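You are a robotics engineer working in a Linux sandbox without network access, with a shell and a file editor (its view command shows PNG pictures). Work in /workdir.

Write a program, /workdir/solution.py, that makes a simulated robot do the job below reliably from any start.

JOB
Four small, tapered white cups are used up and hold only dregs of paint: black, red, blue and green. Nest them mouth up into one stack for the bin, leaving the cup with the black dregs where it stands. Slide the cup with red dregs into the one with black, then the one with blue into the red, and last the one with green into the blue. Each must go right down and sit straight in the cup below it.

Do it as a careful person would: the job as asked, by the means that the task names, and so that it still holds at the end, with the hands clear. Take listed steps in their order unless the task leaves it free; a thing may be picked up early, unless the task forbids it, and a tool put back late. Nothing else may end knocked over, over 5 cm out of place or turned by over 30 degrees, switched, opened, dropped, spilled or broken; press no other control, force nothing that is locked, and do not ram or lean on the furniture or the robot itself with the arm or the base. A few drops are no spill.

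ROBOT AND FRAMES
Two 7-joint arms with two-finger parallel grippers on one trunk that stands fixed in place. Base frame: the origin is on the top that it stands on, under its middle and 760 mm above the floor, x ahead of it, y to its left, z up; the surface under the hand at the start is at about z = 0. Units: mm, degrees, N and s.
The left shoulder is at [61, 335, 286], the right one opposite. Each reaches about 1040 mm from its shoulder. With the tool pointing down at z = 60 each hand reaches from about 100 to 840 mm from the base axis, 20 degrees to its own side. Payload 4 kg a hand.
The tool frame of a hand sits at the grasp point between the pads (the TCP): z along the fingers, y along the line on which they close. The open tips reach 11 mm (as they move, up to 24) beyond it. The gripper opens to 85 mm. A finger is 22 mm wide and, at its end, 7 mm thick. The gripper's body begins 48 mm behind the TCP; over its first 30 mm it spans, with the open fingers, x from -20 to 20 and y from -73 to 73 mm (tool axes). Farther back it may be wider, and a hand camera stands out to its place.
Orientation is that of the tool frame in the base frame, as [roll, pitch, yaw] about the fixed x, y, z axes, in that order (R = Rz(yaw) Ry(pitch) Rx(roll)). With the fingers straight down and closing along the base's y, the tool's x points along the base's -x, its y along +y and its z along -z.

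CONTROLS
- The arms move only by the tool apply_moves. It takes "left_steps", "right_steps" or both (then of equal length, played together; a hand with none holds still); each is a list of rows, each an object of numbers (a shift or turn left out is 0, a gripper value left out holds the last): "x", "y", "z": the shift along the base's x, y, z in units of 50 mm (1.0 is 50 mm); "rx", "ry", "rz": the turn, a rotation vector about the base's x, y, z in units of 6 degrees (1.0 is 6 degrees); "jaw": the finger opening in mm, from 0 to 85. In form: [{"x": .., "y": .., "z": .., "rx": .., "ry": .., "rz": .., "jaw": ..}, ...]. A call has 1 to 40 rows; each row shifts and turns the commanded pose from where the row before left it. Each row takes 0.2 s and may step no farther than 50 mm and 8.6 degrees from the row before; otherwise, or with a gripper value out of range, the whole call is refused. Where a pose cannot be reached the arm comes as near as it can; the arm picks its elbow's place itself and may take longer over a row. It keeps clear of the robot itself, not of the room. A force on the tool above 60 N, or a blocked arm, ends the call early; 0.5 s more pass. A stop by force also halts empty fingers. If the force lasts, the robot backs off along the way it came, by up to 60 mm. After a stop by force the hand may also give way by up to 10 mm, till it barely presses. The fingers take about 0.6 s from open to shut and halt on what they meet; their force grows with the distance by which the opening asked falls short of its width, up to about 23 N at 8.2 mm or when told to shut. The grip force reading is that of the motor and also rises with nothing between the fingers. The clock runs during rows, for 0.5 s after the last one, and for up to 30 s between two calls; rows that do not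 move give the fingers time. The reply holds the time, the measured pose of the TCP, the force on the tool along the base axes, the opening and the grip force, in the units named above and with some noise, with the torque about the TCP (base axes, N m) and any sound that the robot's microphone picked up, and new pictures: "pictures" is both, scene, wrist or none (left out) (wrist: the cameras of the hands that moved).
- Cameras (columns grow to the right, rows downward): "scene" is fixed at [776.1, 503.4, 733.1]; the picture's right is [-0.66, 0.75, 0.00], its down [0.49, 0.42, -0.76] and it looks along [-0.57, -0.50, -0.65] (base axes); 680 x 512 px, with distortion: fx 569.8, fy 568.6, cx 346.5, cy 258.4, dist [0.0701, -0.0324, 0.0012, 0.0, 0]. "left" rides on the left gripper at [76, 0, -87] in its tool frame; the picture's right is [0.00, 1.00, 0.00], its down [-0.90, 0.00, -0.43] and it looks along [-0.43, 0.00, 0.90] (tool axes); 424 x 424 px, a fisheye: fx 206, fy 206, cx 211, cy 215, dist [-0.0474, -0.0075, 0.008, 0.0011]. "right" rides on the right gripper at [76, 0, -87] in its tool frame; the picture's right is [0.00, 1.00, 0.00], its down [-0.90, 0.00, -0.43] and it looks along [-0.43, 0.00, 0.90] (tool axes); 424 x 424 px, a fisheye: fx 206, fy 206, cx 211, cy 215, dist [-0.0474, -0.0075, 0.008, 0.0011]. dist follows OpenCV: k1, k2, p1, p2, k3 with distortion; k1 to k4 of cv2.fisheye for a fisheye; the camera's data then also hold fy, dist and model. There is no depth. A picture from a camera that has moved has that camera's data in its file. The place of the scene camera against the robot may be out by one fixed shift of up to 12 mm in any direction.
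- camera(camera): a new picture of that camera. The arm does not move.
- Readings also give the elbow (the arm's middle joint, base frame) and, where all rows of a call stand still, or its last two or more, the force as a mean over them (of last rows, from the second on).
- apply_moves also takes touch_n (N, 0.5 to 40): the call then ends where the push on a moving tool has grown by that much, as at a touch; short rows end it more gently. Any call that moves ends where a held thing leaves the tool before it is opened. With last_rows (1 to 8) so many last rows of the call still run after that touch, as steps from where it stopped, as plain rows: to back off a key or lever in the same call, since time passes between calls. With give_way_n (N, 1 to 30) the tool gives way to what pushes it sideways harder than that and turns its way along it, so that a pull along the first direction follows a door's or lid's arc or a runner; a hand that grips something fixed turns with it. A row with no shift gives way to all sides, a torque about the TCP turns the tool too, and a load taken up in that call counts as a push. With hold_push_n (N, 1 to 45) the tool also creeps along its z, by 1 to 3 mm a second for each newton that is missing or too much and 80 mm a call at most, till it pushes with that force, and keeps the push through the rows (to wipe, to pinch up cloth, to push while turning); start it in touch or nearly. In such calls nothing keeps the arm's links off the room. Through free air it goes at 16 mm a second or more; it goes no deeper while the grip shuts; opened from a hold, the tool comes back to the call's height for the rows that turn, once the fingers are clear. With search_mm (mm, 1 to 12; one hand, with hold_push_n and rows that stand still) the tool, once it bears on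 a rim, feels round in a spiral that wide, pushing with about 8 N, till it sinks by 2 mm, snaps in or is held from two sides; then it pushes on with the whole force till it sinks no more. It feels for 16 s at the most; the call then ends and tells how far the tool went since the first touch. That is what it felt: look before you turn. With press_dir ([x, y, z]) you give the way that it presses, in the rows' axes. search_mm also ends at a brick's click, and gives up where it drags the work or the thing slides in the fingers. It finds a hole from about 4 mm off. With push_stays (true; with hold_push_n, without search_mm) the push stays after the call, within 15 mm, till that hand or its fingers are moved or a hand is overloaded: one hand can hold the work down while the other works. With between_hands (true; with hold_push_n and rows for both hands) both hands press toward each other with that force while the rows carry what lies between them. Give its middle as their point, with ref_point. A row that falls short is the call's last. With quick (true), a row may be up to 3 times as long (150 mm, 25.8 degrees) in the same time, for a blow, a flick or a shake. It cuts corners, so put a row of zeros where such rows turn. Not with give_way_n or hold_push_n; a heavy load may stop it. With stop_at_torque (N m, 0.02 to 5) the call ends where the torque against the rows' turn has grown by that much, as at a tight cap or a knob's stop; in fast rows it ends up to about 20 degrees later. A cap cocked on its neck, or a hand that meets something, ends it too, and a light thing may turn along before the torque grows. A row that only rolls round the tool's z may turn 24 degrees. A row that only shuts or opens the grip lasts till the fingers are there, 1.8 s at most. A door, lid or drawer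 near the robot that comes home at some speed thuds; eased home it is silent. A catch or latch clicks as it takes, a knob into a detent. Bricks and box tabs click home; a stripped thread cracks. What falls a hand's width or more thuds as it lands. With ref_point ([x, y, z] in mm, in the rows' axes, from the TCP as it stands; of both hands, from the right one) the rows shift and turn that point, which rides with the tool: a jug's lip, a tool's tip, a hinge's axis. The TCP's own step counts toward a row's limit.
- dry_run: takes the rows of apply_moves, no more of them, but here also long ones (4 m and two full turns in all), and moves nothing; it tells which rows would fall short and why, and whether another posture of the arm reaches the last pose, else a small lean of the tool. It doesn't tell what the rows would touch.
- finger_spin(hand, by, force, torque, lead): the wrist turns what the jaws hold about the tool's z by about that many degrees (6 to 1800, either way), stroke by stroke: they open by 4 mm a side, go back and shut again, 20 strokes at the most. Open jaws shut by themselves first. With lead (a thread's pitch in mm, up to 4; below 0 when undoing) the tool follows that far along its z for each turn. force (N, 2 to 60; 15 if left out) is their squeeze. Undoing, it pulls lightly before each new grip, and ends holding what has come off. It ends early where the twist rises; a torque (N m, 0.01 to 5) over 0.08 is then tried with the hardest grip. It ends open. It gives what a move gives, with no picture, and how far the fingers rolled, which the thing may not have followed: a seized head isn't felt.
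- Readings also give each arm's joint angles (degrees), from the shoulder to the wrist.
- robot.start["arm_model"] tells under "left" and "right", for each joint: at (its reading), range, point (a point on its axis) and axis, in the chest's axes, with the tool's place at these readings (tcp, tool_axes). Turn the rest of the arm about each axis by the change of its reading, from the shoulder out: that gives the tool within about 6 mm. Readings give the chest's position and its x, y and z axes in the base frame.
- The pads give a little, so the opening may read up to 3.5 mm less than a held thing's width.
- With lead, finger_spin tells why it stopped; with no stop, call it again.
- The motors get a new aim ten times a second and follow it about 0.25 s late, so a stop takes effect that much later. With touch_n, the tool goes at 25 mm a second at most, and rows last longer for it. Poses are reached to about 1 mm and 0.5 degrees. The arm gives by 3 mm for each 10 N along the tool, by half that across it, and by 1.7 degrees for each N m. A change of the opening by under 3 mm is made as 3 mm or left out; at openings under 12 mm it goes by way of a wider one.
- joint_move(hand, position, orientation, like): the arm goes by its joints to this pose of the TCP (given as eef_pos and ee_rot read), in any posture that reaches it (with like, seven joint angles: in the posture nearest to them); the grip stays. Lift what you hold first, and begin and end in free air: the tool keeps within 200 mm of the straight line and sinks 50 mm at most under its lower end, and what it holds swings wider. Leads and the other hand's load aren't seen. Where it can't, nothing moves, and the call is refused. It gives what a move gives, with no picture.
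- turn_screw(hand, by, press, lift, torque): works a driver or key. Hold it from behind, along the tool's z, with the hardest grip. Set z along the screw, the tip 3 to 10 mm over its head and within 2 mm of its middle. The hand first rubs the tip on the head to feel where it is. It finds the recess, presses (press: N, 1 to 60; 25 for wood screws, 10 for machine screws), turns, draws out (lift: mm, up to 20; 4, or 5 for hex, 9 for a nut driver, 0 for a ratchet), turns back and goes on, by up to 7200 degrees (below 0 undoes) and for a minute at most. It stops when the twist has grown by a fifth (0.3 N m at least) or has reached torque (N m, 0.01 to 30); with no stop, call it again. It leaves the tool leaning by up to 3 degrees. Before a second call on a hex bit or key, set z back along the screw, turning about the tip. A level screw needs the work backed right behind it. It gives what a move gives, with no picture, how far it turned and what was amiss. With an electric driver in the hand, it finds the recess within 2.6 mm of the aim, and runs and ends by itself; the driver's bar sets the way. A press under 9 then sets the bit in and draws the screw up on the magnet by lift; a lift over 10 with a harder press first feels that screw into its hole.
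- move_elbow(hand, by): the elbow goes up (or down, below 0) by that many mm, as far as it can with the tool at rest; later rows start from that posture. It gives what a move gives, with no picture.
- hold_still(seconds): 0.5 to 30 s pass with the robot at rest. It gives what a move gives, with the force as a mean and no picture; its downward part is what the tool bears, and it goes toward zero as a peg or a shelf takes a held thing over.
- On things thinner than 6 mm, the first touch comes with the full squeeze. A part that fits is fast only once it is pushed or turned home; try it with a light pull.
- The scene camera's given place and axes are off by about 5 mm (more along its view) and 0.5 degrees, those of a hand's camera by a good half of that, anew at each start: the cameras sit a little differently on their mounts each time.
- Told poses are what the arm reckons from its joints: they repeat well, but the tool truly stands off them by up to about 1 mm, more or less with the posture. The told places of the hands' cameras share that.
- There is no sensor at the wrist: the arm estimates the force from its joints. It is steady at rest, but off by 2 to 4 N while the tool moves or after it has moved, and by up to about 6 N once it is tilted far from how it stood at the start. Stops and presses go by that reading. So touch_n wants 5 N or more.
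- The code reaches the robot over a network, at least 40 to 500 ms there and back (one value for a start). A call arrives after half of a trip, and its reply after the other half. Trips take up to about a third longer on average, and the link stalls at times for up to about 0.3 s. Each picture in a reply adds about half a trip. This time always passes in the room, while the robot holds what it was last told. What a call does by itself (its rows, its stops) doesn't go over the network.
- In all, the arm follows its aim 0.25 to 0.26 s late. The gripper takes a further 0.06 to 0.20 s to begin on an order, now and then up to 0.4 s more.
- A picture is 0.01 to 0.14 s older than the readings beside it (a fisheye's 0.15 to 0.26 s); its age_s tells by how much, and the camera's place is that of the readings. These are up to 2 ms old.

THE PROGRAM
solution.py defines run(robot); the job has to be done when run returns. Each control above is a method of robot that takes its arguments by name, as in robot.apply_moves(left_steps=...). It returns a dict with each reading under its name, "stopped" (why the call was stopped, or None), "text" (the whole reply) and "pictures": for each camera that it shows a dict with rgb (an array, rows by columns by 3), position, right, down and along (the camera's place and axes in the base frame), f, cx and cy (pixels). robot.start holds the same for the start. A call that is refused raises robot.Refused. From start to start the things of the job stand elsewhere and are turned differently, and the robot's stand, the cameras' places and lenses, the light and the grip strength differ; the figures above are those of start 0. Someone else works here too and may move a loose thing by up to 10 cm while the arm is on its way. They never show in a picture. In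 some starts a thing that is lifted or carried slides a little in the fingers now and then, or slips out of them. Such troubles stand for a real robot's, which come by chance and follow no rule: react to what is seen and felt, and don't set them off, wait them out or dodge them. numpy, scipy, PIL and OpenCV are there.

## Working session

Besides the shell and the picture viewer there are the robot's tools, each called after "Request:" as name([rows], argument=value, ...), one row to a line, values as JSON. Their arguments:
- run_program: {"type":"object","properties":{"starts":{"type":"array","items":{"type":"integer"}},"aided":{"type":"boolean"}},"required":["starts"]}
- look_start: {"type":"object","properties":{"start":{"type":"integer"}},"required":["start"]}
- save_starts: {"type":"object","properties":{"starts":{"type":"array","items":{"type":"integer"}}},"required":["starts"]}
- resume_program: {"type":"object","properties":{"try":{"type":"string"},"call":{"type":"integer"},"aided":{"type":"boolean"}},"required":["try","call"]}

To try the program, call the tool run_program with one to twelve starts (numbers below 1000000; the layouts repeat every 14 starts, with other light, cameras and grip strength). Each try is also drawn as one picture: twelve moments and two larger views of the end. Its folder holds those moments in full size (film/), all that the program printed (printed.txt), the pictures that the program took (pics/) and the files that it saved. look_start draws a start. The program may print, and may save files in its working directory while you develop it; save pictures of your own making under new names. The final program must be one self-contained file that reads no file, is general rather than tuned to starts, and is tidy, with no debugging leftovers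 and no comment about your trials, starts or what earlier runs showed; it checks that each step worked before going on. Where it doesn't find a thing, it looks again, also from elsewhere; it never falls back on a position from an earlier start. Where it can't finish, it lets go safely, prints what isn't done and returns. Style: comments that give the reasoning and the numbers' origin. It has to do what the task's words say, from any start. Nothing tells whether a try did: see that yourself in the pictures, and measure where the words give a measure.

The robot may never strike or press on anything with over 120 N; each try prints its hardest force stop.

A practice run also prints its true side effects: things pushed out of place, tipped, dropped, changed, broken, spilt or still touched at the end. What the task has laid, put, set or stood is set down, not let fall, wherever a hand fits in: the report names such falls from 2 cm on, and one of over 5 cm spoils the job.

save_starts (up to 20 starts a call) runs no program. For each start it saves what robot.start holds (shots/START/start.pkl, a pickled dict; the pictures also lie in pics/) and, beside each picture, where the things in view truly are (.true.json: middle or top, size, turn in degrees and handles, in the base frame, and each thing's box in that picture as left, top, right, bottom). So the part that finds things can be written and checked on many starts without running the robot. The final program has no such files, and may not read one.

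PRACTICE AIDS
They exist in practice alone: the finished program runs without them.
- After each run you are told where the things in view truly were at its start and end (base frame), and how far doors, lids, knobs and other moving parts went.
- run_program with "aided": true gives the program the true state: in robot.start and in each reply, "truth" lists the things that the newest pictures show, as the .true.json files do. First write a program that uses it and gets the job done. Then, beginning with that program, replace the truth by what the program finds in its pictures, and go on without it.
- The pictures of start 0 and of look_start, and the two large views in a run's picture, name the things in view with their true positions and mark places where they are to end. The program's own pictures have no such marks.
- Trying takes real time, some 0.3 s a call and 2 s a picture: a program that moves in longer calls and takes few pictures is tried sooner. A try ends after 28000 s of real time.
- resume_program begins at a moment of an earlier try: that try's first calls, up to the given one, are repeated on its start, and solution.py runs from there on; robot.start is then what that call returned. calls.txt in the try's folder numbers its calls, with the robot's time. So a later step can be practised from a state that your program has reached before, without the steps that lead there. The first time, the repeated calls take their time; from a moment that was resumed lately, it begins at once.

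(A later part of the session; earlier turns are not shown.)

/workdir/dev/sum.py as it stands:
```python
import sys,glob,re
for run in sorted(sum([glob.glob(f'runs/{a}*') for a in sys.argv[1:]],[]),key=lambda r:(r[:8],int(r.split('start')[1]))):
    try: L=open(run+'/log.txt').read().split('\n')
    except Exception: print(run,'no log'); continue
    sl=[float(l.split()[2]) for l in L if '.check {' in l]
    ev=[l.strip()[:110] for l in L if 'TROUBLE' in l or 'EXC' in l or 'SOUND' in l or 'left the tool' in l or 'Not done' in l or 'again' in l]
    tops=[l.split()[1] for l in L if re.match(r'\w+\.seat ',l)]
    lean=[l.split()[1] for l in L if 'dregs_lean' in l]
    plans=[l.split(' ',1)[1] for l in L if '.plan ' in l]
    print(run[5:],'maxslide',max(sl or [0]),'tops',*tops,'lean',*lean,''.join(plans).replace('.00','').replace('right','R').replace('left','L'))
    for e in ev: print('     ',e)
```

Request:
run_program(starts=[16,17,18,19,20,21,22,23,24,25,26,27], aided=true)

```text
start 16: the program ran to its end; ended at 99 s after 72 calls; force stops 0; side effects: none; picture: runs/013_start16/film.png
truly, at the start (base frame, mm): small cup middle [237.0, -144.0, 29.0], turned 176.0 degrees; black paint cup middle [198.0, -3.0, 29.0], turned 104.0 degrees; small cup middle [197.0, 142.0, 29.0], turned -171.0 degrees; small cup middle [102.0, 80.0, 29.0], turned 31.0 degrees; nozzle cap middle [597.0, -249.0, 154.0], turned -90.0 degrees; gold paint flip lid middle [473.0, -340.0, 98.0], turned to -0.0 degrees (shut 0.0, open 150.0); flip-top cap middle [473.0, -340.0, 88.0], turned -168.0 degrees; squeeze bottle middle [597.0, -249.0, 69.0], turned -90.0 degrees; screw cap middle [433.0, -414.0, 133.0], turned -162.0 degrees; metallic gold paint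 bottle middle [473.0, -340.0, 46.0], turned -168.0 degrees; gold stirring stick middle [460.0, -28.0, 92.0], turned -145.0 degrees; gold paint cup middle [474.0, -18.0, 69.0], turned -90.0 degrees; silicone oil bottle middle [433.0, -414.0, 70.0], turned -162.0 degrees; jar lid middle [703.0, -321.0, 68.0], turned -152.0 degrees; screw cap middle [610.0, -520.0, 213.0], turned -110.0 degrees; canvas middle [500.0, 0.0, 31.0], turned -90.0 degrees
truly, at the end (base frame, mm): small cup middle [199.0, -3.0, 55.0], turned -175.0 degrees; black paint cup middle [199.0, -3.0, 29.0], turned 106.0 degrees; small cup middle [199.0, -4.0, 81.0], turned -172.0 degrees; small cup middle [199.0, -4.0, 106.0], turned 32.0 degrees; hair dryer middle [359.0, 357.0, 24.0], turned -50.0 degrees; hair dryer switch middle [388.0, 333.0, 25.0], slid to -0.0 (shut 0.0, open 20.0); gold stirring stick middle [460.0, -28.0, 92.0], turned -145.0 degrees; white paint cup middle [590.0, 430.0, 59.0], turned -90.0 degrees; gold paint cup middle [474.0, -18.0, 69.0], turned -90.0 degrees; spray bottle trigger middle [688.0, 645.0, 225.0], turned to -0.0 degrees (shut 0.0, open 20.0); canvas middle [500.0, 0.0, 31.0], turned -90.0 degrees; sponge middle [555.0, 585.0, 16.0]; paper towel middle [285.0, 603.0, 1.0], its own corners [[208.0, 650.0, 0.0], [208.0, 650.0, 1.0], [346.0, 669.0, 1.0], [346.0, 669.0, 0.0]], 54% lying open; hair dryer cord middle [699.0, 329.0, 17.0]
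truly, parts that move: gold paint flip lid turns from 0 (shut) to 150 (open) degrees: -0 at the start, -0 to -0 on the way, -0 at the end; hair dryer switch slides from 0 (shut) to 20 (open) mm: -0 at the start, -0 to -0 on the way, -0 at the end; spray bottle trigger turns from 0 (shut) to 20 (open) degrees: -0 at the start, -0 to -0 on the way, -0 at the end

start 17: the program ran to its end; ended at 100 s after 74 calls; force stops 0; side effects: none; picture: runs/013_start17/film.png
truly, at the start (base frame, mm): small cup middle [229.0, -149.0, 29.0], turned -15.0 degrees; black paint cup middle [195.0, 3.0, 29.0], turned -37.0 degrees; small cup middle [216.0, 139.0, 29.0], turned -36.0 degrees; small cup middle [102.0, 37.0, 29.0], turned -56.0 degrees; gold stirring stick middle [460.0, -28.0, 92.0], turned -145.0 degrees; gold paint cup middle [474.0, -18.0, 69.0], turned -90.0 degrees; nozzle cap middle [597.0, -249.0, 154.0], turned -90.0 degrees; riser block middle [377.0, -124.0, 12.0], turned -91.0 degrees; hair dryer middle [359.0, 357.0, 24.0], turned -50.0 degrees; gold paint flip lid middle [473.0, -340.0, 98.0], turned to -0.0 degrees (shut 0.0, open 150.0); canvas middle [500.0, 0.0, 31.0], turned -90.0 degrees; flip-top cap middle [473.0, -340.0, 88.0], turned -168.0 degrees; screw cap middle [433.0, -414.0, 133.0], turned -162.0 degrees; white paint cup middle [590.0, 430.0, 59.0], turned -90.0 degrees; squeeze bottle middle [597.0, -249.0, 69.0], turned -90.0 degrees; metallic gold paint bottle middle [473.0, -340.0, 46.0], turned -168.0 degrees
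truly, at the end (base frame, mm): small cup middle [196.0, 3.0, 55.0], turned -6.0 degrees; black paint cup middle [196.0, 3.0, 29.0], turned -34.0 degrees; small cup middle [197.0, 4.0, 80.0], turned -34.0 degrees; small cup middle [197.0, 4.0, 107.0], turned -53.0 degrees; hair dryer middle [359.0, 357.0, 24.0], turned -50.0 degrees; hair dryer switch middle [388.0, 333.0, 25.0], slid to -0.0 (shut 0.0, open 20.0); gold stirring stick middle [460.0, -28.0, 92.0], turned -145.0 degrees; white paint cup middle [590.0, 430.0, 59.0], turned -90.0 degrees; riser block middle [377.0, 123.0, 12.0], turned -94.0 degrees; riser block middle [377.0, -124.0, 12.0], turned -91.0 degrees; gold paint cup middle [474.0, -18.0, 69.0], turned -90.0 degrees; spray bottle trigger middle [688.0, 645.0, 225.0], turned to -0.0 degrees (shut 0.0, open 20.0); canvas middle [500.0, 0.0, 31.0], turned -90.0 degrees; sponge middle [555.0, 585.0, 16.0]; paper towel middle [285.0, 603.0, 1.0], its own corners [[208.0, 650.0, 0.0], [208.0, 650.0, 1.0], [346.0, 669.0, 1.0], [346.0, 669.0, 0.0]], 54% lying open; hair dryer cord middle [699.0, 329.0, 17.0]
truly, parts that move: gold paint flip lid turns from 0 (shut) to 150 (open) degrees: -0 at the start, -0 to -0 on the way, -0 at the end; spray bottle trigger turns from 0 (shut) to 20 (open) degrees: -0 at the start, -0 to -0 on the way, -0 at the end; hair dryer switch slides from 0 (shut) to 20 (open) mm: -0 at the start, -0 to -0 on the way, -0 at the end

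start 18: the program ran to its end; ended at 114 s after 72 calls; force stops 0; side effects: none; picture: runs/013_start18/film.png
truly, at the start (base frame, mm): small cup middle [222.0, -100.0, 29.0], turned -135.0 degrees; black paint cup middle [220.0, 0.0, 29.0], turned -90.0 degrees; small cup middle [207.0, 145.0, 29.0], turned 95.0 degrees; small cup middle [139.0, 26.0, 29.0], turned 93.0 degrees; gold stirring stick middle [460.0, -27.0, 92.0], turned -145.0 degrees; nozzle cap middle [597.0, -249.0, 154.0], turned -90.0 degrees; gold paint cup middle [474.0, -18.0, 69.0], turned -90.0 degrees; canvas middle [500.0, 0.0, 31.0], turned -90.0 degrees; gold paint flip lid middle [473.0, -340.0, 98.0], turned to -0.0 degrees (shut 0.0, open 150.0); flip-top cap middle [473.0, -340.0, 88.0], turned -168.0 degrees; squeeze bottle middle [597.0, -248.0, 69.0], turned -90.0 degrees; hair dryer switch middle [387.0, 333.0, 25.0], slid to -0.0 (shut 0.0, open 20.0); screw cap middle [433.0, -414.0, 133.0], turned -162.0 degrees; absorbent pad middle [556.0, 1.0, 1.0], its own corners [[279.0, 274.0, 1.0], [273.0, -265.0, 1.0], [833.0, -271.0, 1.0], [839.0, 268.0, 1.0]], 100% lying open; metallic gold paint bottle middle [473.0, -340.0, 46.0], turned -168.0 degrees; hair dryer middle [359.0, 357.0, 24.0], turned -50.0 degrees
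truly, at the end (base frame, mm): small cup middle [223.0, 2.0, 56.0], turned -154.0 degrees; black paint cup middle [223.0, 2.0, 29.0], turned -89.0 degrees; small cup middle [223.0, 2.0, 82.0], turned 98.0 degrees; small cup middle [223.0, 2.0, 108.0], turned 82.0 degrees; gold stirring stick middle [460.0, -27.0, 92.0], turned -145.0 degrees; hair dryer middle [359.0, 357.0, 24.0], turned -50.0 degrees; hair dryer switch middle [387.0, 333.0, 25.0], slid to -0.0 (shut 0.0, open 20.0); white paint cup middle [590.0, 430.0, 59.0], turned -90.0 degrees; gold paint cup middle [474.0, -18.0, 69.0], turned -90.0 degrees; canvas middle [500.0, 0.0, 31.0], turned -90.0 degrees; spray bottle trigger middle [687.0, 646.0, 225.0], turned to -0.0 degrees (shut 0.0, open 20.0); sponge middle [555.0, 585.0, 16.0]; paper towel middle [285.0, 603.0, 1.0], its own corners [[207.0, 650.0, 0.0], [207.0, 650.0, 1.0], [346.0, 669.0, 1.0], [346.0, 669.0, 0.0]], 54% lying open; hair dryer cord middle [699.0, 329.0, 17.0]; absorbent pad middle [556.0, 1.0, 1.0], its own corners [[279.0, 274.0, 1.0], [273.0, -265.0, 1.0], [833.0, -271.0, 1.0], [839.0, 268.0, 1.0]], 100% lying open
truly, parts that move: gold paint flip lid turns from 0 (shut) to 150 (open) degrees: -0 at the start, -0 to -0 on the way, -0 at the end; hair dryer switch slides from 0 (shut) to 20 (open) mm: -0 at the start, -0 to -0 on the way, -0 at the end; spray bottle trigger turns from 0 (shut) to 20 (open) degrees: -0 at the start, -0 to -0 on the way, -0 at the end

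start 19: the program ran to its end; ended at 96 s after 74 calls; force stops 0; side effects: none; picture: runs/013_start19/film.png
truly, at the start (base frame, mm): small cup middle [230.0, -130.0, 29.0], turned -90.0 degrees; black paint cup middle [202.0, 38.0, 29.0], turned 95.0 degrees; small cup middle [238.0, 162.0, 29.0], turned -95.0 degrees; small cup middle [122.0, 55.0, 29.0], turned 112.0 degrees; nozzle cap middle [597.0, -249.0, 154.0], turned -90.0 degrees; gold stirring stick middle [460.0, -28.0, 92.0], turned -145.0 degrees; gold paint flip lid middle [473.0, -340.0, 98.0], turned to -0.0 degrees (shut 0.0, open 150.0); flip-top cap middle [473.0, -340.0, 88.0], turned -168.0 degrees; hair dryer switch middle [388.0, 333.0, 25.0], slid to -0.0 (shut 0.0, open 20.0); screw cap middle [433.0, -414.0, 133.0], turned -162.0 degrees; gold paint cup middle [474.0, -18.0, 69.0], turned -90.0 degrees; hair dryer middle [359.0, 357.0, 24.0], turned -50.0 degrees; squeeze bottle middle [597.0, -249.0, 69.0], turned -90.0 degrees; riser block middle [377.0, -124.0, 12.0], turned -91.0 degrees; riser block middle [377.0, 123.0, 12.0], turned -94.0 degrees; metallic gold paint bottle middle [473.0, -340.0, 46.0], turned -168.0 degrees
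truly, at the end (base frame, mm): small cup middle [206.0, 39.0, 55.0], turned -85.0 degrees; black paint cup middle [206.0, 39.0, 29.0], turned 97.0 degrees; small cup middle [206.0, 39.0, 81.0], turned -105.0 degrees; small cup middle [206.0, 39.0, 108.0], turned 101.0 degrees; hair dryer middle [359.0, 357.0, 24.0], turned -50.0 degrees; hair dryer switch middle [388.0, 333.0, 25.0], slid to -0.0 (shut 0.0, open 20.0); riser block middle [377.0, 123.0, 12.0], turned -94.0 degrees; gold stirring stick middle [460.0, -28.0, 92.0], turned -145.0 degrees; white paint cup middle [590.0, 430.0, 59.0], turned -90.0 degrees; gold paint cup middle [474.0, -18.0, 69.0], turned -90.0 degrees; spray bottle trigger middle [688.0, 645.0, 225.0], turned to -0.0 degrees (shut 0.0, open 20.0); canvas middle [500.0, 0.0, 31.0], turned -90.0 degrees; sponge middle [555.0, 585.0, 16.0]; paper towel middle [285.0, 603.0, 1.0], its own corners [[208.0, 650.0, 0.0], [208.0, 650.0, 1.0], [346.0, 669.0, 1.0], [346.0, 669.0, 0.0]], 54% lying open; hair dryer cord middle [699.0, 329.0, 17.0]
truly, parts that move: gold paint flip lid turns from 0 (shut) to 150 (open) degrees: -0 at the start, -0 to -0 on the way, -0 at the end; hair dryer switch slides from 0 (shut) to 20 (open) mm: -0 at the start, -0 to -0 on the way, -0 at the end; spray bottle trigger turns from 0 (shut) to 20 (open) degrees: -0 at the start, -0 to -0 on the way, -0 at the end

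start 20: the program ran to its end; ended at 110 s after 72 calls; force stops 0; side effects: none; picture: runs/013_start20/film.png
truly, at the start (base frame, mm): small cup middle [230.0, -80.0, 29.0], turned -90.0 degrees; black paint cup middle [206.0, 76.0, 29.0], turned 141.0 degrees; small cup middle [235.0, 201.0, 29.0], turned 171.0 degrees; small cup middle [130.0, 120.0, 29.0], turned -90.0 degrees; gold stirring stick middle [460.0, 22.0, 92.0], turned -145.0 degrees; gold paint cup middle [474.0, 32.0, 69.0], turned -90.0 degrees; riser block middle [377.0, -74.0, 12.0], turned -91.0 degrees; canvas middle [500.0, 50.0, 31.0], turned -90.0 degrees; nozzle cap middle [597.0, -199.0, 154.0], turned -90.0 degrees; hair dryer switch middle [388.0, 383.0, 25.0], slid to -0.0 (shut 0.0, open 20.0); gold paint flip lid middle [473.0, -290.0, 98.0], turned to -0.0 degrees (shut 0.0, open 150.0); hair dryer middle [359.0, 407.0, 24.0], turned -50.0 degrees; flip-top cap middle [473.0, -290.0, 88.0], turned -168.0 degrees; riser block middle [377.0, 173.0, 12.0], turned -94.0 degrees; absorbent pad middle [556.0, 51.0, 1.0], its own corners [[279.0, 324.0, 1.0], [273.0, -215.0, 1.0], [833.0, -221.0, 1.0], [839.0, 318.0, 1.0]], 100% lying open; squeeze bottle middle [597.0, -199.0, 69.0], turned -90.0 degrees
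truly, at the end (base frame, mm): small cup middle [207.0, 78.0, 55.0], turned -83.0 degrees; black paint cup middle [207.0, 78.0, 29.0], turned 144.0 degrees; small cup middle [207.0, 78.0, 81.0], turned 177.0 degrees; small cup middle [207.0, 78.0, 108.0], turned -91.0 degrees; hair dryer middle [359.0, 407.0, 24.0], turned -50.0 degrees; hair dryer switch middle [388.0, 383.0, 25.0], slid to -0.0 (shut 0.0, open 20.0); gold stirring stick middle [460.0, 22.0, 92.0], turned -145.0 degrees; riser block middle [377.0, 173.0, 12.0], turned -94.0 degrees; white paint cup middle [590.0, 480.0, 59.0], turned -90.0 degrees; gold paint cup middle [474.0, 32.0, 69.0], turned -90.0 degrees; riser block middle [377.0, -74.0, 12.0], turned -91.0 degrees; canvas middle [500.0, 50.0, 31.0], turned -90.0 degrees; sponge middle [555.0, 635.0, 16.0]; hair dryer cord middle [699.0, 379.0, 17.0]; paper towel middle [285.0, 653.0, 1.0], its own corners [[208.0, 700.0, 0.0], [208.0, 700.0, 1.0], [346.0, 719.0, 1.0], [346.0, 719.0, 0.0]], 54% lying open
truly, parts that move: hair dryer switch slides from 0 (shut) to 20 (open) mm: -0 at the start, -0 to -0 on the way, -0 at the end; gold paint flip lid turns from 0 (shut) to 150 (open) degrees: -0 at the start, -0 to -0 on the way, -0 at the end

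start 21: the program ran to its end; ended at 95 s after 72 calls; force stops 0; side effects: none; picture: runs/013_start21/film.png
truly, at the start (base frame, mm): small cup middle [224.0, -98.0, 29.0], turned 36.0 degrees; black paint cup middle [220.0, 50.0, 29.0], turned -90.0 degrees; small cup middle [186.0, 189.0, 29.0], turned -139.0 degrees; small cup middle [115.0, 74.0, 29.0], turned -93.0 degrees; nozzle cap middle [597.0, -199.0, 154.0], turned -90.0 degrees; gold stirring stick middle [460.0, 22.0, 92.0], turned -145.0 degrees; gold paint cup middle [474.0, 32.0, 69.0], turned -90.0 degrees; gold paint flip lid middle [473.0, -290.0, 98.0], turned to -0.0 degrees (shut 0.0, open 150.0); flip-top cap middle [473.0, -290.0, 88.0], turned -168.0 degrees; squeeze bottle middle [597.0, -199.0, 69.0], turned -90.0 degrees; hair dryer middle [359.0, 407.0, 24.0], turned -50.0 degrees; riser block middle [377.0, -74.0, 12.0], turned -91.0 degrees; screw cap middle [433.0, -364.0, 133.0], turned -162.0 degrees; hair dryer switch middle [388.0, 383.0, 25.0], slid to -0.0 (shut 0.0, open 20.0); white paint cup middle [590.0, 480.0, 59.0], turned -90.0 degrees; canvas middle [500.0, 50.0, 31.0], turned -90.0 degrees
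truly, at the end (base frame, mm): small cup middle [222.0, 51.0, 55.0], turned 34.0 degrees; black paint cup middle [222.0, 51.0, 29.0], turned -92.0 degrees; small cup middle [222.0, 51.0, 80.0], turned -146.0 degrees; small cup middle [222.0, 51.0, 107.0], turned -96.0 degrees; gold stirring stick middle [460.0, 22.0, 92.0], turned -145.0 degrees; hair dryer middle [359.0, 407.0, 24.0], turned -50.0 degrees; hair dryer switch middle [388.0, 383.0, 25.0], slid to -0.0 (shut 0.0, open 20.0); riser block middle [377.0, 173.0, 12.0], turned -94.0 degrees; riser block middle [377.0, -74.0, 12.0], turned -91.0 degrees; gold paint cup middle [474.0, 32.0, 69.0], turned -90.0 degrees; white paint cup middle [590.0, 480.0, 59.0], turned -90.0 degrees; canvas middle [500.0, 50.0, 31.0], turned -90.0 degrees; sponge middle [555.0, 635.0, 16.0]; hair dryer cord middle [699.0, 379.0, 17.0]; absorbent pad middle [556.0, 51.0, 1.0], its own corners [[279.0, 324.0, 1.0], [273.0, -215.0, 1.0], [833.0, -221.0, 1.0], [839.0, 318.0, 1.0]], 100% lying open; paper towel middle [285.0, 653.0, 1.0], its own corners [[208.0, 700.0, 0.0], [208.0, 700.0, 1.0], [346.0, 719.0, 1.0], [346.0, 719.0, 0.0]], 54% lying open
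truly, parts that move: gold paint flip lid turns from 0 (shut) to 150 (open) degrees: -0 at the start, -0 to -0 on the way, -0 at the end; hair dryer switch slides from 0 (shut) to 20 (open) mm: -0 at the start, -0 to -0 on the way, -0 at the end

start 22: the program ran to its end; ended at 119 s after 74 calls; force stops 0; side effects: none; picture: runs/013_start22/film.png
truly, at the start (base frame, mm): small cup middle [229.0, -104.0, 29.0], turned 82.0 degrees; black paint cup middle [186.0, -2.0, 29.0], turned 175.0 degrees; small cup middle [193.0, 153.0, 29.0], turned -42.0 degrees; small cup middle [99.0, 22.0, 29.0], turned -3.0 degrees; gold stirring stick middle [460.0, -28.0, 92.0], turned -145.0 degrees; gold paint cup middle [474.0, -18.0, 69.0], turned -90.0 degrees; nozzle cap middle [597.0, -249.0, 154.0], turned -90.0 degrees; hair dryer switch middle [388.0, 333.0, 25.0], slid to -0.0 (shut 0.0, open 20.0); canvas middle [500.0, 0.0, 31.0], turned -90.0 degrees; hair dryer middle [359.0, 357.0, 24.0], turned -50.0 degrees; white paint cup middle [590.0, 430.0, 59.0], turned -90.0 degrees; squeeze bottle middle [597.0, -249.0, 69.0], turned -90.0 degrees; gold paint flip lid middle [473.0, -340.0, 98.0], turned to -0.0 degrees (shut 0.0, open 150.0); flip-top cap middle [473.0, -340.0, 88.0], turned -168.0 degrees; absorbent pad middle [556.0, 1.0, 1.0], its own corners [[279.0, 274.0, 1.0], [273.0, -265.0, 1.0], [833.0, -271.0, 1.0], [839.0, 268.0, 1.0]], 100% lying open; riser block middle [377.0, 123.0, 12.0], turned -94.0 degrees
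truly, at the end (base frame, mm): small cup middle [186.0, 1.0, 55.0], turned 88.0 degrees; black paint cup middle [186.0, 1.0, 29.0], turned 172.0 degrees; small cup middle [186.0, 1.0, 81.0], turned -44.0 degrees; small cup middle [186.0, 0.0, 108.0], turned -3.0 degrees; hair dryer middle [359.0, 357.0, 24.0], turned -50.0 degrees; hair dryer switch middle [388.0, 333.0, 25.0], slid to -0.0 (shut 0.0, open 20.0); white paint cup middle [590.0, 430.0, 59.0], turned -90.0 degrees; gold stirring stick middle [460.0, -28.0, 92.0], turned -145.0 degrees; gold paint cup middle [474.0, -18.0, 69.0], turned -90.0 degrees; spray bottle trigger middle [688.0, 645.0, 225.0], turned to -0.0 degrees (shut 0.0, open 20.0); sponge middle [555.0, 585.0, 16.0]; canvas middle [500.0, 0.0, 31.0], turned -90.0 degrees; paper towel middle [285.0, 603.0, 1.0], its own corners [[208.0, 650.0, 0.0], [208.0, 650.0, 1.0], [346.0, 669.0, 1.0], [346.0, 669.0, 0.0]], 54% lying open; hair dryer cord middle [699.0, 329.0, 17.0]
truly, parts that move: hair dryer switch slides from 0 (shut) to 20 (open) mm: -0 at the start, -0 to -0 on the way, -0 at the end; gold paint flip lid turns from 0 (shut) to 150 (open) degrees: -0 at the start, -0 to -0 on the way, -0 at the end; spray bottle trigger turns from 0 (shut) to 20 (open) degrees: -0 at the start, -0 to -0 on the way, -0 at the end

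start 23: the program ran to its end; ended at 95 s after 72 calls; force stops 0; side effects: none; picture: runs/013_start23/film.png
truly, at the start (base frame, mm): small cup middle [230.0, -130.0, 29.0], turned -90.0 degrees; black paint cup middle [233.0, 3.0, 29.0], turned -135.0 degrees; small cup middle [192.0, 145.0, 29.0], turned 117.0 degrees; small cup middle [134.0, 39.0, 29.0], turned 40.0 degrees; gold stirring stick middle [460.0, -28.0, 92.0], turned -145.0 degrees; gold paint cup middle [474.0, -18.0, 69.0], turned -90.0 degrees; nozzle cap middle [597.0, -249.0, 154.0], turned -90.0 degrees; canvas middle [500.0, 0.0, 31.0], turned -90.0 degrees; gold paint flip lid middle [473.0, -340.0, 98.0], turned to -0.0 degrees (shut 0.0, open 150.0); flip-top cap middle [473.0, -340.0, 88.0], turned -168.0 degrees; squeeze bottle middle [597.0, -249.0, 69.0], turned -90.0 degrees; screw cap middle [433.0, -414.0, 133.0], turned -162.0 degrees; absorbent pad middle [556.0, 1.0, 1.0], its own corners [[279.0, 274.0, 1.0], [273.0, -265.0, 1.0], [833.0, -271.0, 1.0], [839.0, 268.0, 1.0]], 100% lying open; hair dryer switch middle [388.0, 333.0, 25.0], slid to -0.0 (shut 0.0, open 20.0); metallic gold paint bottle middle [473.0, -340.0, 46.0], turned -168.0 degrees; hair dryer middle [359.0, 357.0, 24.0], turned -50.0 degrees
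truly, at the end (base frame, mm): small cup middle [236.0, 4.0, 55.0], turned -88.0 degrees; black paint cup middle [236.0, 4.0, 29.0], turned -134.0 degrees; small cup middle [236.0, 4.0, 81.0], turned 120.0 degrees; small cup middle [236.0, 4.0, 107.0], turned 45.0 degrees; gold stirring stick middle [460.0, -28.0, 92.0], turned -145.0 degrees; hair dryer middle [359.0, 357.0, 24.0], turned -50.0 degrees; gold paint cup middle [474.0, -18.0, 69.0], turned -90.0 degrees; hair dryer switch middle [388.0, 333.0, 25.0], slid to -0.0 (shut 0.0, open 20.0); white paint cup middle [590.0, 430.0, 59.0], turned -90.0 degrees; canvas middle [500.0, 0.0, 31.0], turned -90.0 degrees; spray bottle trigger middle [688.0, 645.0, 225.0], turned to -0.0 degrees (shut 0.0, open 20.0); sponge middle [555.0, 585.0, 16.0]; paper towel middle [285.0, 603.0, 1.0], its own corners [[208.0, 650.0, 0.0], [208.0, 650.0, 1.0], [346.0, 669.0, 1.0], [346.0, 669.0, 0.0]], 54% lying open; absorbent pad middle [556.0, 1.0, 1.0], its own corners [[279.0, 274.0, 1.0], [273.0, -265.0, 1.0], [833.0, -271.0, 1.0], [839.0, 268.0, 1.0]], 100% lying open; hair dryer cord middle [699.0, 329.0, 17.0]
truly, parts that move: gold paint flip lid turns from 0 (shut) to 150 (open) degrees: -0 at the start, -0 to -0 on the way, -0 at the end; hair dryer switch slides from 0 (shut) to 20 (open) mm: -0 at the start, -0 to -0 on the way, -0 at the end; spray bottle trigger turns from 0 (shut) to 20 (open) degrees: -0 at the start, -0 to -0 on the way, -0 at the end

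start 24: the program ran to its end; ended at 113 s after 72 calls; force stops 0; side effects: none; picture: runs/013_start24/film.png
truly, at the start (base frame, mm): small cup middle [222.0, -233.0, 29.0], turned -39.0 degrees; black paint cup middle [207.0, -23.0, 29.0], turned 107.0 degrees; small cup middle [188.0, 111.0, 29.0], turned -92.0 degrees; small cup middle [130.0, 20.0, 29.0], turned -90.0 degrees; nozzle cap middle [597.0, -299.0, 154.0], turned -90.0 degrees; gold paint flip lid middle [473.0, -390.0, 98.0], turned to -0.0 degrees (shut 0.0, open 150.0); flip-top cap middle [473.0, -390.0, 88.0], turned -168.0 degrees; screw cap middle [433.0, -464.0, 133.0], turned -162.0 degrees; squeeze bottle middle [597.0, -299.0, 69.0], turned -90.0 degrees; gold stirring stick middle [460.0, -78.0, 92.0], turned -145.0 degrees; metallic gold paint bottle middle [473.0, -390.0, 46.0], turned -168.0 degrees; gold paint cup middle [474.0, -68.0, 69.0], turned -90.0 degrees; silicone oil bottle middle [433.0, -464.0, 70.0], turned -162.0 degrees; screw cap middle [610.0, -570.0, 213.0], turned -110.0 degrees; canvas middle [500.0, -50.0, 31.0], turned -90.0 degrees; jar lid middle [703.0, -371.0, 68.0], turned -152.0 degrees
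truly, at the end (base frame, mm): small cup middle [209.0, -24.0, 56.0], turned -12.0 degrees; black paint cup middle [209.0, -24.0, 29.0], turned 104.0 degrees; small cup middle [209.0, -24.0, 82.0], turned -96.0 degrees; small cup middle [209.0, -24.0, 108.0], turned -91.0 degrees; hair dryer middle [359.0, 307.0, 24.0], turned -50.0 degrees; gold stirring stick middle [460.0, -78.0, 92.0], turned -145.0 degrees; white paint cup middle [590.0, 380.0, 59.0], turned -90.0 degrees; hair dryer switch middle [388.0, 283.0, 25.0], slid to -0.0 (shut 0.0, open 20.0); gold paint cup middle [474.0, -68.0, 69.0], turned -90.0 degrees; spray bottle trigger middle [688.0, 595.0, 225.0], turned to -0.0 degrees (shut 0.0, open 20.0); sponge middle [555.0, 535.0, 16.0]; canvas middle [500.0, -50.0, 31.0], turned -90.0 degrees; paper towel middle [285.0, 553.0, 1.0], its own corners [[207.0, 600.0, 0.0], [207.0, 600.0, 1.0], [346.0, 619.0, 1.0], [346.0, 619.0, 0.0]], 54% lying open; spray bottle middle [700.0, 630.0, 135.0], turned 70.0 degrees; hair dryer cord middle [699.0, 279.0, 17.0]
truly, parts that move: gold paint flip lid turns from 0 (shut) to 150 (open) degrees: -0 at the start, -0 to -0 on the way, -0 at the end; hair dryer switch slides from 0 (shut) to 20 (open) mm: -0 at the start, -0 to -0 on the way, -0 at the end; spray bottle trigger turns from 0 (shut) to 20 (open) degrees: -0 at the start, -0 to -0 on the way, -0 at the end

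start 25: the program ran to its end; ended at 108 s after 72 calls; force stops 0; side effects: none; picture: runs/013_start25/film.png
truly, at the start (base frame, mm): small cup middle [230.0, -80.0, 29.0], turned -90.0 degrees; black paint cup middle [181.0, 32.0, 29.0], turned -131.0 degrees; small cup middle [220.0, 180.0, 29.0], turned -90.0 degrees; small cup middle [130.0, 120.0, 29.0], turned -90.0 degrees; white paint cup middle [590.0, 480.0, 59.0], turned -90.0 degrees; hair dryer middle [359.0, 407.0, 24.0], turned -50.0 degrees; gold stirring stick middle [460.0, 22.0, 92.0], turned -145.0 degrees; gold paint cup middle [474.0, 32.0, 69.0], turned -90.0 degrees; spray bottle trigger middle [688.0, 695.0, 225.0], turned to -0.0 degrees (shut 0.0, open 20.0); nozzle cap middle [597.0, -199.0, 154.0], turned -90.0 degrees; riser block middle [377.0, -74.0, 12.0], turned -91.0 degrees; sponge middle [555.0, 635.0, 16.0]; hair dryer cord middle [699.0, 379.0, 17.0]; gold paint flip lid middle [473.0, -290.0, 98.0], turned to -0.0 degrees (shut 0.0, open 150.0); canvas middle [500.0, 50.0, 31.0], turned -90.0 degrees; flip-top cap middle [473.0, -290.0, 88.0], turned -168.0 degrees
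truly, at the end (base frame, mm): small cup middle [182.0, 34.0, 55.0], turned -86.0 degrees; black paint cup middle [182.0, 34.0, 29.0], turned -131.0 degrees; small cup middle [182.0, 34.0, 81.0], turned -92.0 degrees; small cup middle [181.0, 34.0, 107.0], turned -91.0 degrees; hair dryer middle [359.0, 407.0, 24.0], turned -50.0 degrees; hair dryer switch middle [388.0, 383.0, 25.0], slid to -0.0 (shut 0.0, open 20.0); white paint cup middle [590.0, 480.0, 59.0], turned -90.0 degrees; gold stirring stick middle [460.0, 22.0, 92.0], turned -145.0 degrees; riser block middle [377.0, -74.0, 12.0], turned -91.0 degrees; riser block middle [377.0, 173.0, 12.0], turned -94.0 degrees; gold paint cup middle [474.0, 32.0, 69.0], turned -90.0 degrees; canvas middle [500.0, 50.0, 31.0], turned -90.0 degrees; sponge middle [555.0, 635.0, 16.0]; hair dryer cord middle [699.0, 379.0, 17.0]; paper towel middle [285.0, 653.0, 1.0], its own corners [[208.0, 700.0, 0.0], [208.0, 700.0, 1.0], [346.0, 719.0, 1.0], [346.0, 719.0, 0.0]], 54% lying open; riser block middle [624.0, 173.0, 12.0], turned -85.0 degrees
truly, parts that move: spray bottle trigger turns from 0 (shut) to 20 (open) degrees: -0 at the start, -0 to -0 on the way, -0 at the end; gold paint flip lid turns from 0 (shut) to 150 (open) degrees: -0 at the start, -0 to -0 on the way, -0 at the end; hair dryer switch slides from 0 (shut) to 20 (open) mm: -0 at the start, -0 to -0 on the way, -0 at the end

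start 26: the program ran to its end; ended at 111 s after 74 calls; force stops 0; side effects: none; picture: runs/013_start26/film.png
truly, at the start (base frame, mm): small cup middle [239.0, -76.0, 29.0], turned -86.0 degrees; black paint cup middle [221.0, 40.0, 29.0], turned -103.0 degrees; small cup middle [220.0, 180.0, 29.0], turned -90.0 degrees; small cup middle [146.0, 107.0, 29.0], turned -172.0 degrees; gold stirring stick middle [460.0, 22.0, 92.0], turned -145.0 degrees; gold paint cup middle [474.0, 32.0, 69.0], turned -90.0 degrees; hair dryer switch middle [388.0, 383.0, 25.0], slid to -0.0 (shut 0.0, open 20.0); hair dryer middle [359.0, 407.0, 24.0], turned -50.0 degrees; riser block middle [377.0, -74.0, 12.0], turned -91.0 degrees; canvas middle [500.0, 50.0, 31.0], turned -90.0 degrees; white paint cup middle [590.0, 480.0, 59.0], turned -90.0 degrees; riser block middle [377.0, 173.0, 12.0], turned -94.0 degrees; nozzle cap middle [597.0, -199.0, 154.0], turned -90.0 degrees; gold paint flip lid middle [473.0, -290.0, 98.0], turned to -0.0 degrees (shut 0.0, open 150.0); flip-top cap middle [473.0, -290.0, 88.0], turned -168.0 degrees; absorbent pad middle [556.0, 51.0, 1.0], its own corners [[279.0, 324.0, 1.0], [273.0, -215.0, 1.0], [833.0, -221.0, 1.0], [839.0, 318.0, 1.0]], 100% lying open
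truly, at the end (base frame, mm): small cup middle [223.0, 39.0, 55.0], turned -82.0 degrees; black paint cup middle [223.0, 39.0, 29.0], turned -104.0 degrees; small cup middle [223.0, 39.0, 82.0], turned -93.0 degrees; small cup middle [222.0, 39.0, 108.0], turned -175.0 degrees; gold stirring stick middle [460.0, 22.0, 92.0], turned -145.0 degrees; hair dryer middle [359.0, 407.0, 24.0], turned -50.0 degrees; hair dryer switch middle [388.0, 383.0, 25.0], slid to -0.0 (shut 0.0, open 20.0); gold paint cup middle [474.0, 32.0, 69.0], turned -90.0 degrees; white paint cup middle [590.0, 480.0, 59.0], turned -90.0 degrees; canvas middle [500.0, 50.0, 31.0], turned -90.0 degrees; spray bottle trigger middle [688.0, 695.0, 225.0], turned to -0.0 degrees (shut 0.0, open 20.0); sponge middle [555.0, 635.0, 16.0]; hair dryer cord middle [699.0, 379.0, 17.0]; absorbent pad middle [556.0, 51.0, 1.0], its own corners [[279.0, 324.0, 1.0], [273.0, -215.0, 1.0], [833.0, -221.0, 1.0], [839.0, 318.0, 1.0]], 100% lying open; paper towel middle [285.0, 653.0, 1.0], its own corners [[208.0, 700.0, 0.0], [208.0, 700.0, 1.0], [346.0, 719.0, 1.0], [346.0, 719.0, 0.0]], 54% lying open
truly, parts that move: hair dryer switch slides from 0 (shut) to 20 (open) mm: -0 at the start, -0 to -0 on the way, -0 at the end; gold paint flip lid turns from 0 (shut) to 150 (open) degrees: -0 at the start, -0 to -0 on the way, -0 at the end; spray bottle trigger turns from 0 (shut) to 20 (open) degrees: -0 at the start, -0 to -0 on the way, -0 at the end

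start 27: the program ran to its end; ended at 106 s after 72 calls; force stops 0; side effects: none; picture: runs/013_start27/film.png
truly, at the start (base frame, mm): small cup middle [230.0, -130.0, 29.0], turned -90.0 degrees; black paint cup middle [176.0, -15.0, 29.0], turned 153.0 degrees; small cup middle [220.0, 130.0, 29.0], turned -90.0 degrees; small cup middle [143.0, 66.0, 29.0], turned -18.0 degrees; nozzle cap middle [597.0, -249.0, 154.0], turned -90.0 degrees; gold paint flip lid middle [473.0, -340.0, 98.0], turned to -0.0 degrees (shut 0.0, open 150.0); flip-top cap middle [473.0, -340.0, 88.0], turned -168.0 degrees; squeeze bottle middle [597.0, -249.0, 69.0], turned -90.0 degrees; screw cap middle [433.0, -414.0, 133.0], turned -162.0 degrees; gold stirring stick middle [460.0, -28.0, 92.0], turned -145.0 degrees; metallic gold paint bottle middle [473.0, -340.0, 46.0], turned -168.0 degrees; gold paint cup middle [474.0, -18.0, 69.0], turned -90.0 degrees; hair dryer switch middle [388.0, 333.0, 25.0], slid to -0.0 (shut 0.0, open 20.0); silicone oil bottle middle [433.0, -414.0, 70.0], turned -162.0 degrees; jar lid middle [703.0, -321.0, 68.0], turned -152.0 degrees; white paint cup middle [590.0, 430.0, 59.0], turned -90.0 degrees
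truly, at the end (base frame, mm): small cup middle [177.0, -13.0, 55.0], turned -90.0 degrees; black paint cup middle [177.0, -13.0, 29.0], turned 149.0 degrees; small cup middle [177.0, -13.0, 81.0], turned -91.0 degrees; small cup middle [176.0, -12.0, 108.0], turned -20.0 degrees; hair dryer middle [359.0, 357.0, 24.0], turned -50.0 degrees; hair dryer switch middle [388.0, 333.0, 25.0], slid to -0.0 (shut 0.0, open 20.0); white paint cup middle [590.0, 430.0, 59.0], turned -90.0 degrees; gold stirring stick middle [460.0, -28.0, 92.0], turned -145.0 degrees; gold paint cup middle [474.0, -18.0, 69.0], turned -90.0 degrees; spray bottle trigger middle [688.0, 645.0, 225.0], turned to -0.0 degrees (shut 0.0, open 20.0); sponge middle [555.0, 585.0, 16.0]; canvas middle [500.0, 0.0, 31.0], turned -90.0 degrees; paper towel middle [285.0, 603.0, 1.0], its own corners [[208.0, 650.0, 0.0], [208.0, 650.0, 1.0], [346.0, 669.0, 1.0], [346.0, 669.0, 0.0]], 54% lying open; hair dryer cord middle [699.0, 329.0, 17.0]
truly, parts that move: gold paint flip lid turns from 0 (shut) to 150 (open) degrees: -0 at the start, -0 to -0 on the way, -0 at the end; hair dryer switch slides from 0 (shut) to 20 (open) mm: -0 at the start, -0 to -0 on the way, -0 at the end; spray bottle trigger turns from 0 (shut) to 20 (open) degrees: -0 at the start, -0 to -0 on the way, -0 at the end
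```

```bash
cd /workdir && python3 dev/sum.py 013
```

```text
013_start16 maxslide 0.71 tops 84.58 108.90 134.54 lean 0.39 0.58 0.30 (red (R -1 0))(blue (R 1 0))(green (R -1 0))
013_start17 maxslide 0.46 tops 82.39 107.60 135.29 lean 0.69 0.15 0.19 (red (R -1 0))(blue (R 1 0))(green (R -1 0))
013_start18 maxslide 0.85 tops 83.82 110.61 135.15 lean 0.23 0.35 0.20 (red (R 1 20))(blue (R 1 0))(green (R -1 10))
013_start19 maxslide 9.09 tops 84.51 108.78 133.82 lean 0.69 0.92 0.83 (red (R -1 0))(blue (R -1 0))(green (R -1 10))
013_start20 maxslide 0.8 tops 81.90 108.40 135.29 lean 0.49 1.02 0.42 (red (R 1 0))(blue (R -1 0))(green (R -1 0))
013_start21 maxslide 1.42 tops 81.98 108.82 133.81 lean 0.54 0.05 0.55 (red (R -1 0))(blue (R 1 0))(green (R -1 0))
013_start22 maxslide 4.21 tops 83.65 109.85 135.03 lean 0.24 0.57 0.36 (red (R -1 -10))(blue (R 1 0))(green (R 1 0))
013_start23 maxslide 0.89 tops 83.26 108.00 135.85 lean 0.14 0.48 0.70 (red (R -1 0))(blue (R 1 0))(green (R -1 0))
013_start24 maxslide 1.38 tops 86.52 110.77 135.65 lean 0.03 0.42 0.08 (red (R -1 -30))(blue (R -1 0))(green (R -1 0))
013_start25 maxslide 4.74 tops 81.96 109.10 134.44 lean 0.44 0.40 0.46 (red (R 1 0))(blue (R 1 0))(green (R -1 0))
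013_start26 maxslide 0.88 tops 82.72 109.22 134.83 lean 0.17 0.48 0.02 (red (R 1 0))(blue (R 1 0))(green (R -1 0))
013_start27 maxslide 2.47 tops 84.86 108.58 135.41 lean 0.16 0.60 0.34 (red (R -1 0))(blue (R 1 0))(green (R -1 0))
```

```bash
cd /workdir && for r in runs/012_* runs/013_*; do n=$(awk '/pinch.plan/{exit} / T /{c++} END{print c}' $r/log.txt); echo -n "$n "; done; echo; for s in 19 22 25; do echo == $s; grep -E 'check| T ' runs/013_start$s/log.txt | grep -B2 -A1 -E 'slide ([3-9]|1[0-9])\.' | cut -c1-110; done
```

```text
1 1 1 1 1 1 1 1 1 1 1 1 1 1 1 1 1 1 1 1 
== 19
carry.check {slide 0.22 miss 0.72 share 0.46 rim [ 231.8 -129.9  136.3] F (-0.40 -3.00 1.10) op 6.00}
      #18 t28.8 T 204,36,98/2 . . .
seat.check {slide 9.09 miss 0.98 share 0.62 rim [204.3  36.4 127.4] F (-0.50 -2.30 -0.50) op 5.60}
      #20 t30.0 T 203,37,98/2 . . .
      #21 t33.4 T 203,36,56/2 202,36,30/1 . .
seat.check {slide 8.31 miss 0.24 share 0.61 rim [203.6  36.9  85.5] F (0.40 -2.90 0.60) op 5.60}
      #23 t35.0 T 203,37,55/2 202,37,29/1 . .
== 22
carry.check {slide 0.80 miss 0.12 share 0.57 rim [192.3 153.5 162.4] F (-0.70 -0.70 0.30) op 6.10}
      #39 t66.8 T . . 185,0,130/1 .
seat.check {slide 4.21 miss 0.54 share 0.61 rim [184.7  -0.5 158.8] F (0.00 1.80 0.20) op 6.10}
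      #41 t68.7 T . . 186,-1,130/1 .
      #42 t72.6 T 186,-1,55/0 186,-1,29/1 186,-1,81/0 .
seat.check {slide 4.10 miss 0.66 share 0.58 rim [185.4  -0.9 110.1] F (-0.20 0.70 2.00) op 6.10}
      #44 t74.9 T 187,0,55/0 187,0,29/0 186,0,81/0 .
--
      #59 t95.8 T . . . 112,22,35/0
      #60 t98.2 T . . . 112,21,161/0
carry.check {slide 3.02 miss 1.25 share 0.47 rim [112.8  21.6 186.4] F (-0.40 0.20 -0.50) op 6.10}
      #62 t100.8 T . . . 186,-1,161/0
== 25
      #35 t55.9 T . . 221,180,29/1 .
      #37 t58.6 T . . 221,180,130/1 .
carry.check {slide 3.26 miss 0.19 share 0.64 rim [220.4 179.7 157.4] F (-1.40 -1.20 -2.30) op 6.00}
      #39 t61.5 T . . 181,35,128/1 .
seat.check {slide 4.47 miss 0.65 share 0.56 rim [181.1  34.3 156.7] F (-1.00 0.10 -0.30) op 6.00}
      #41 t63.1 T . . 182,33,128/1 .
      #42 t66.8 T 182,33,55/1 182,33,29/1 182,33,81/1 .
      #43 t0.0 T . . 183,33,81/1 .
seat.check {slide 4.74 miss 0.57 share 0.58 rim [182.4  32.7 109.5] F (-0.70 -0.90 0.00) op 6.00}
      #44 t68.9 T . . 182,33,81/1 .
```

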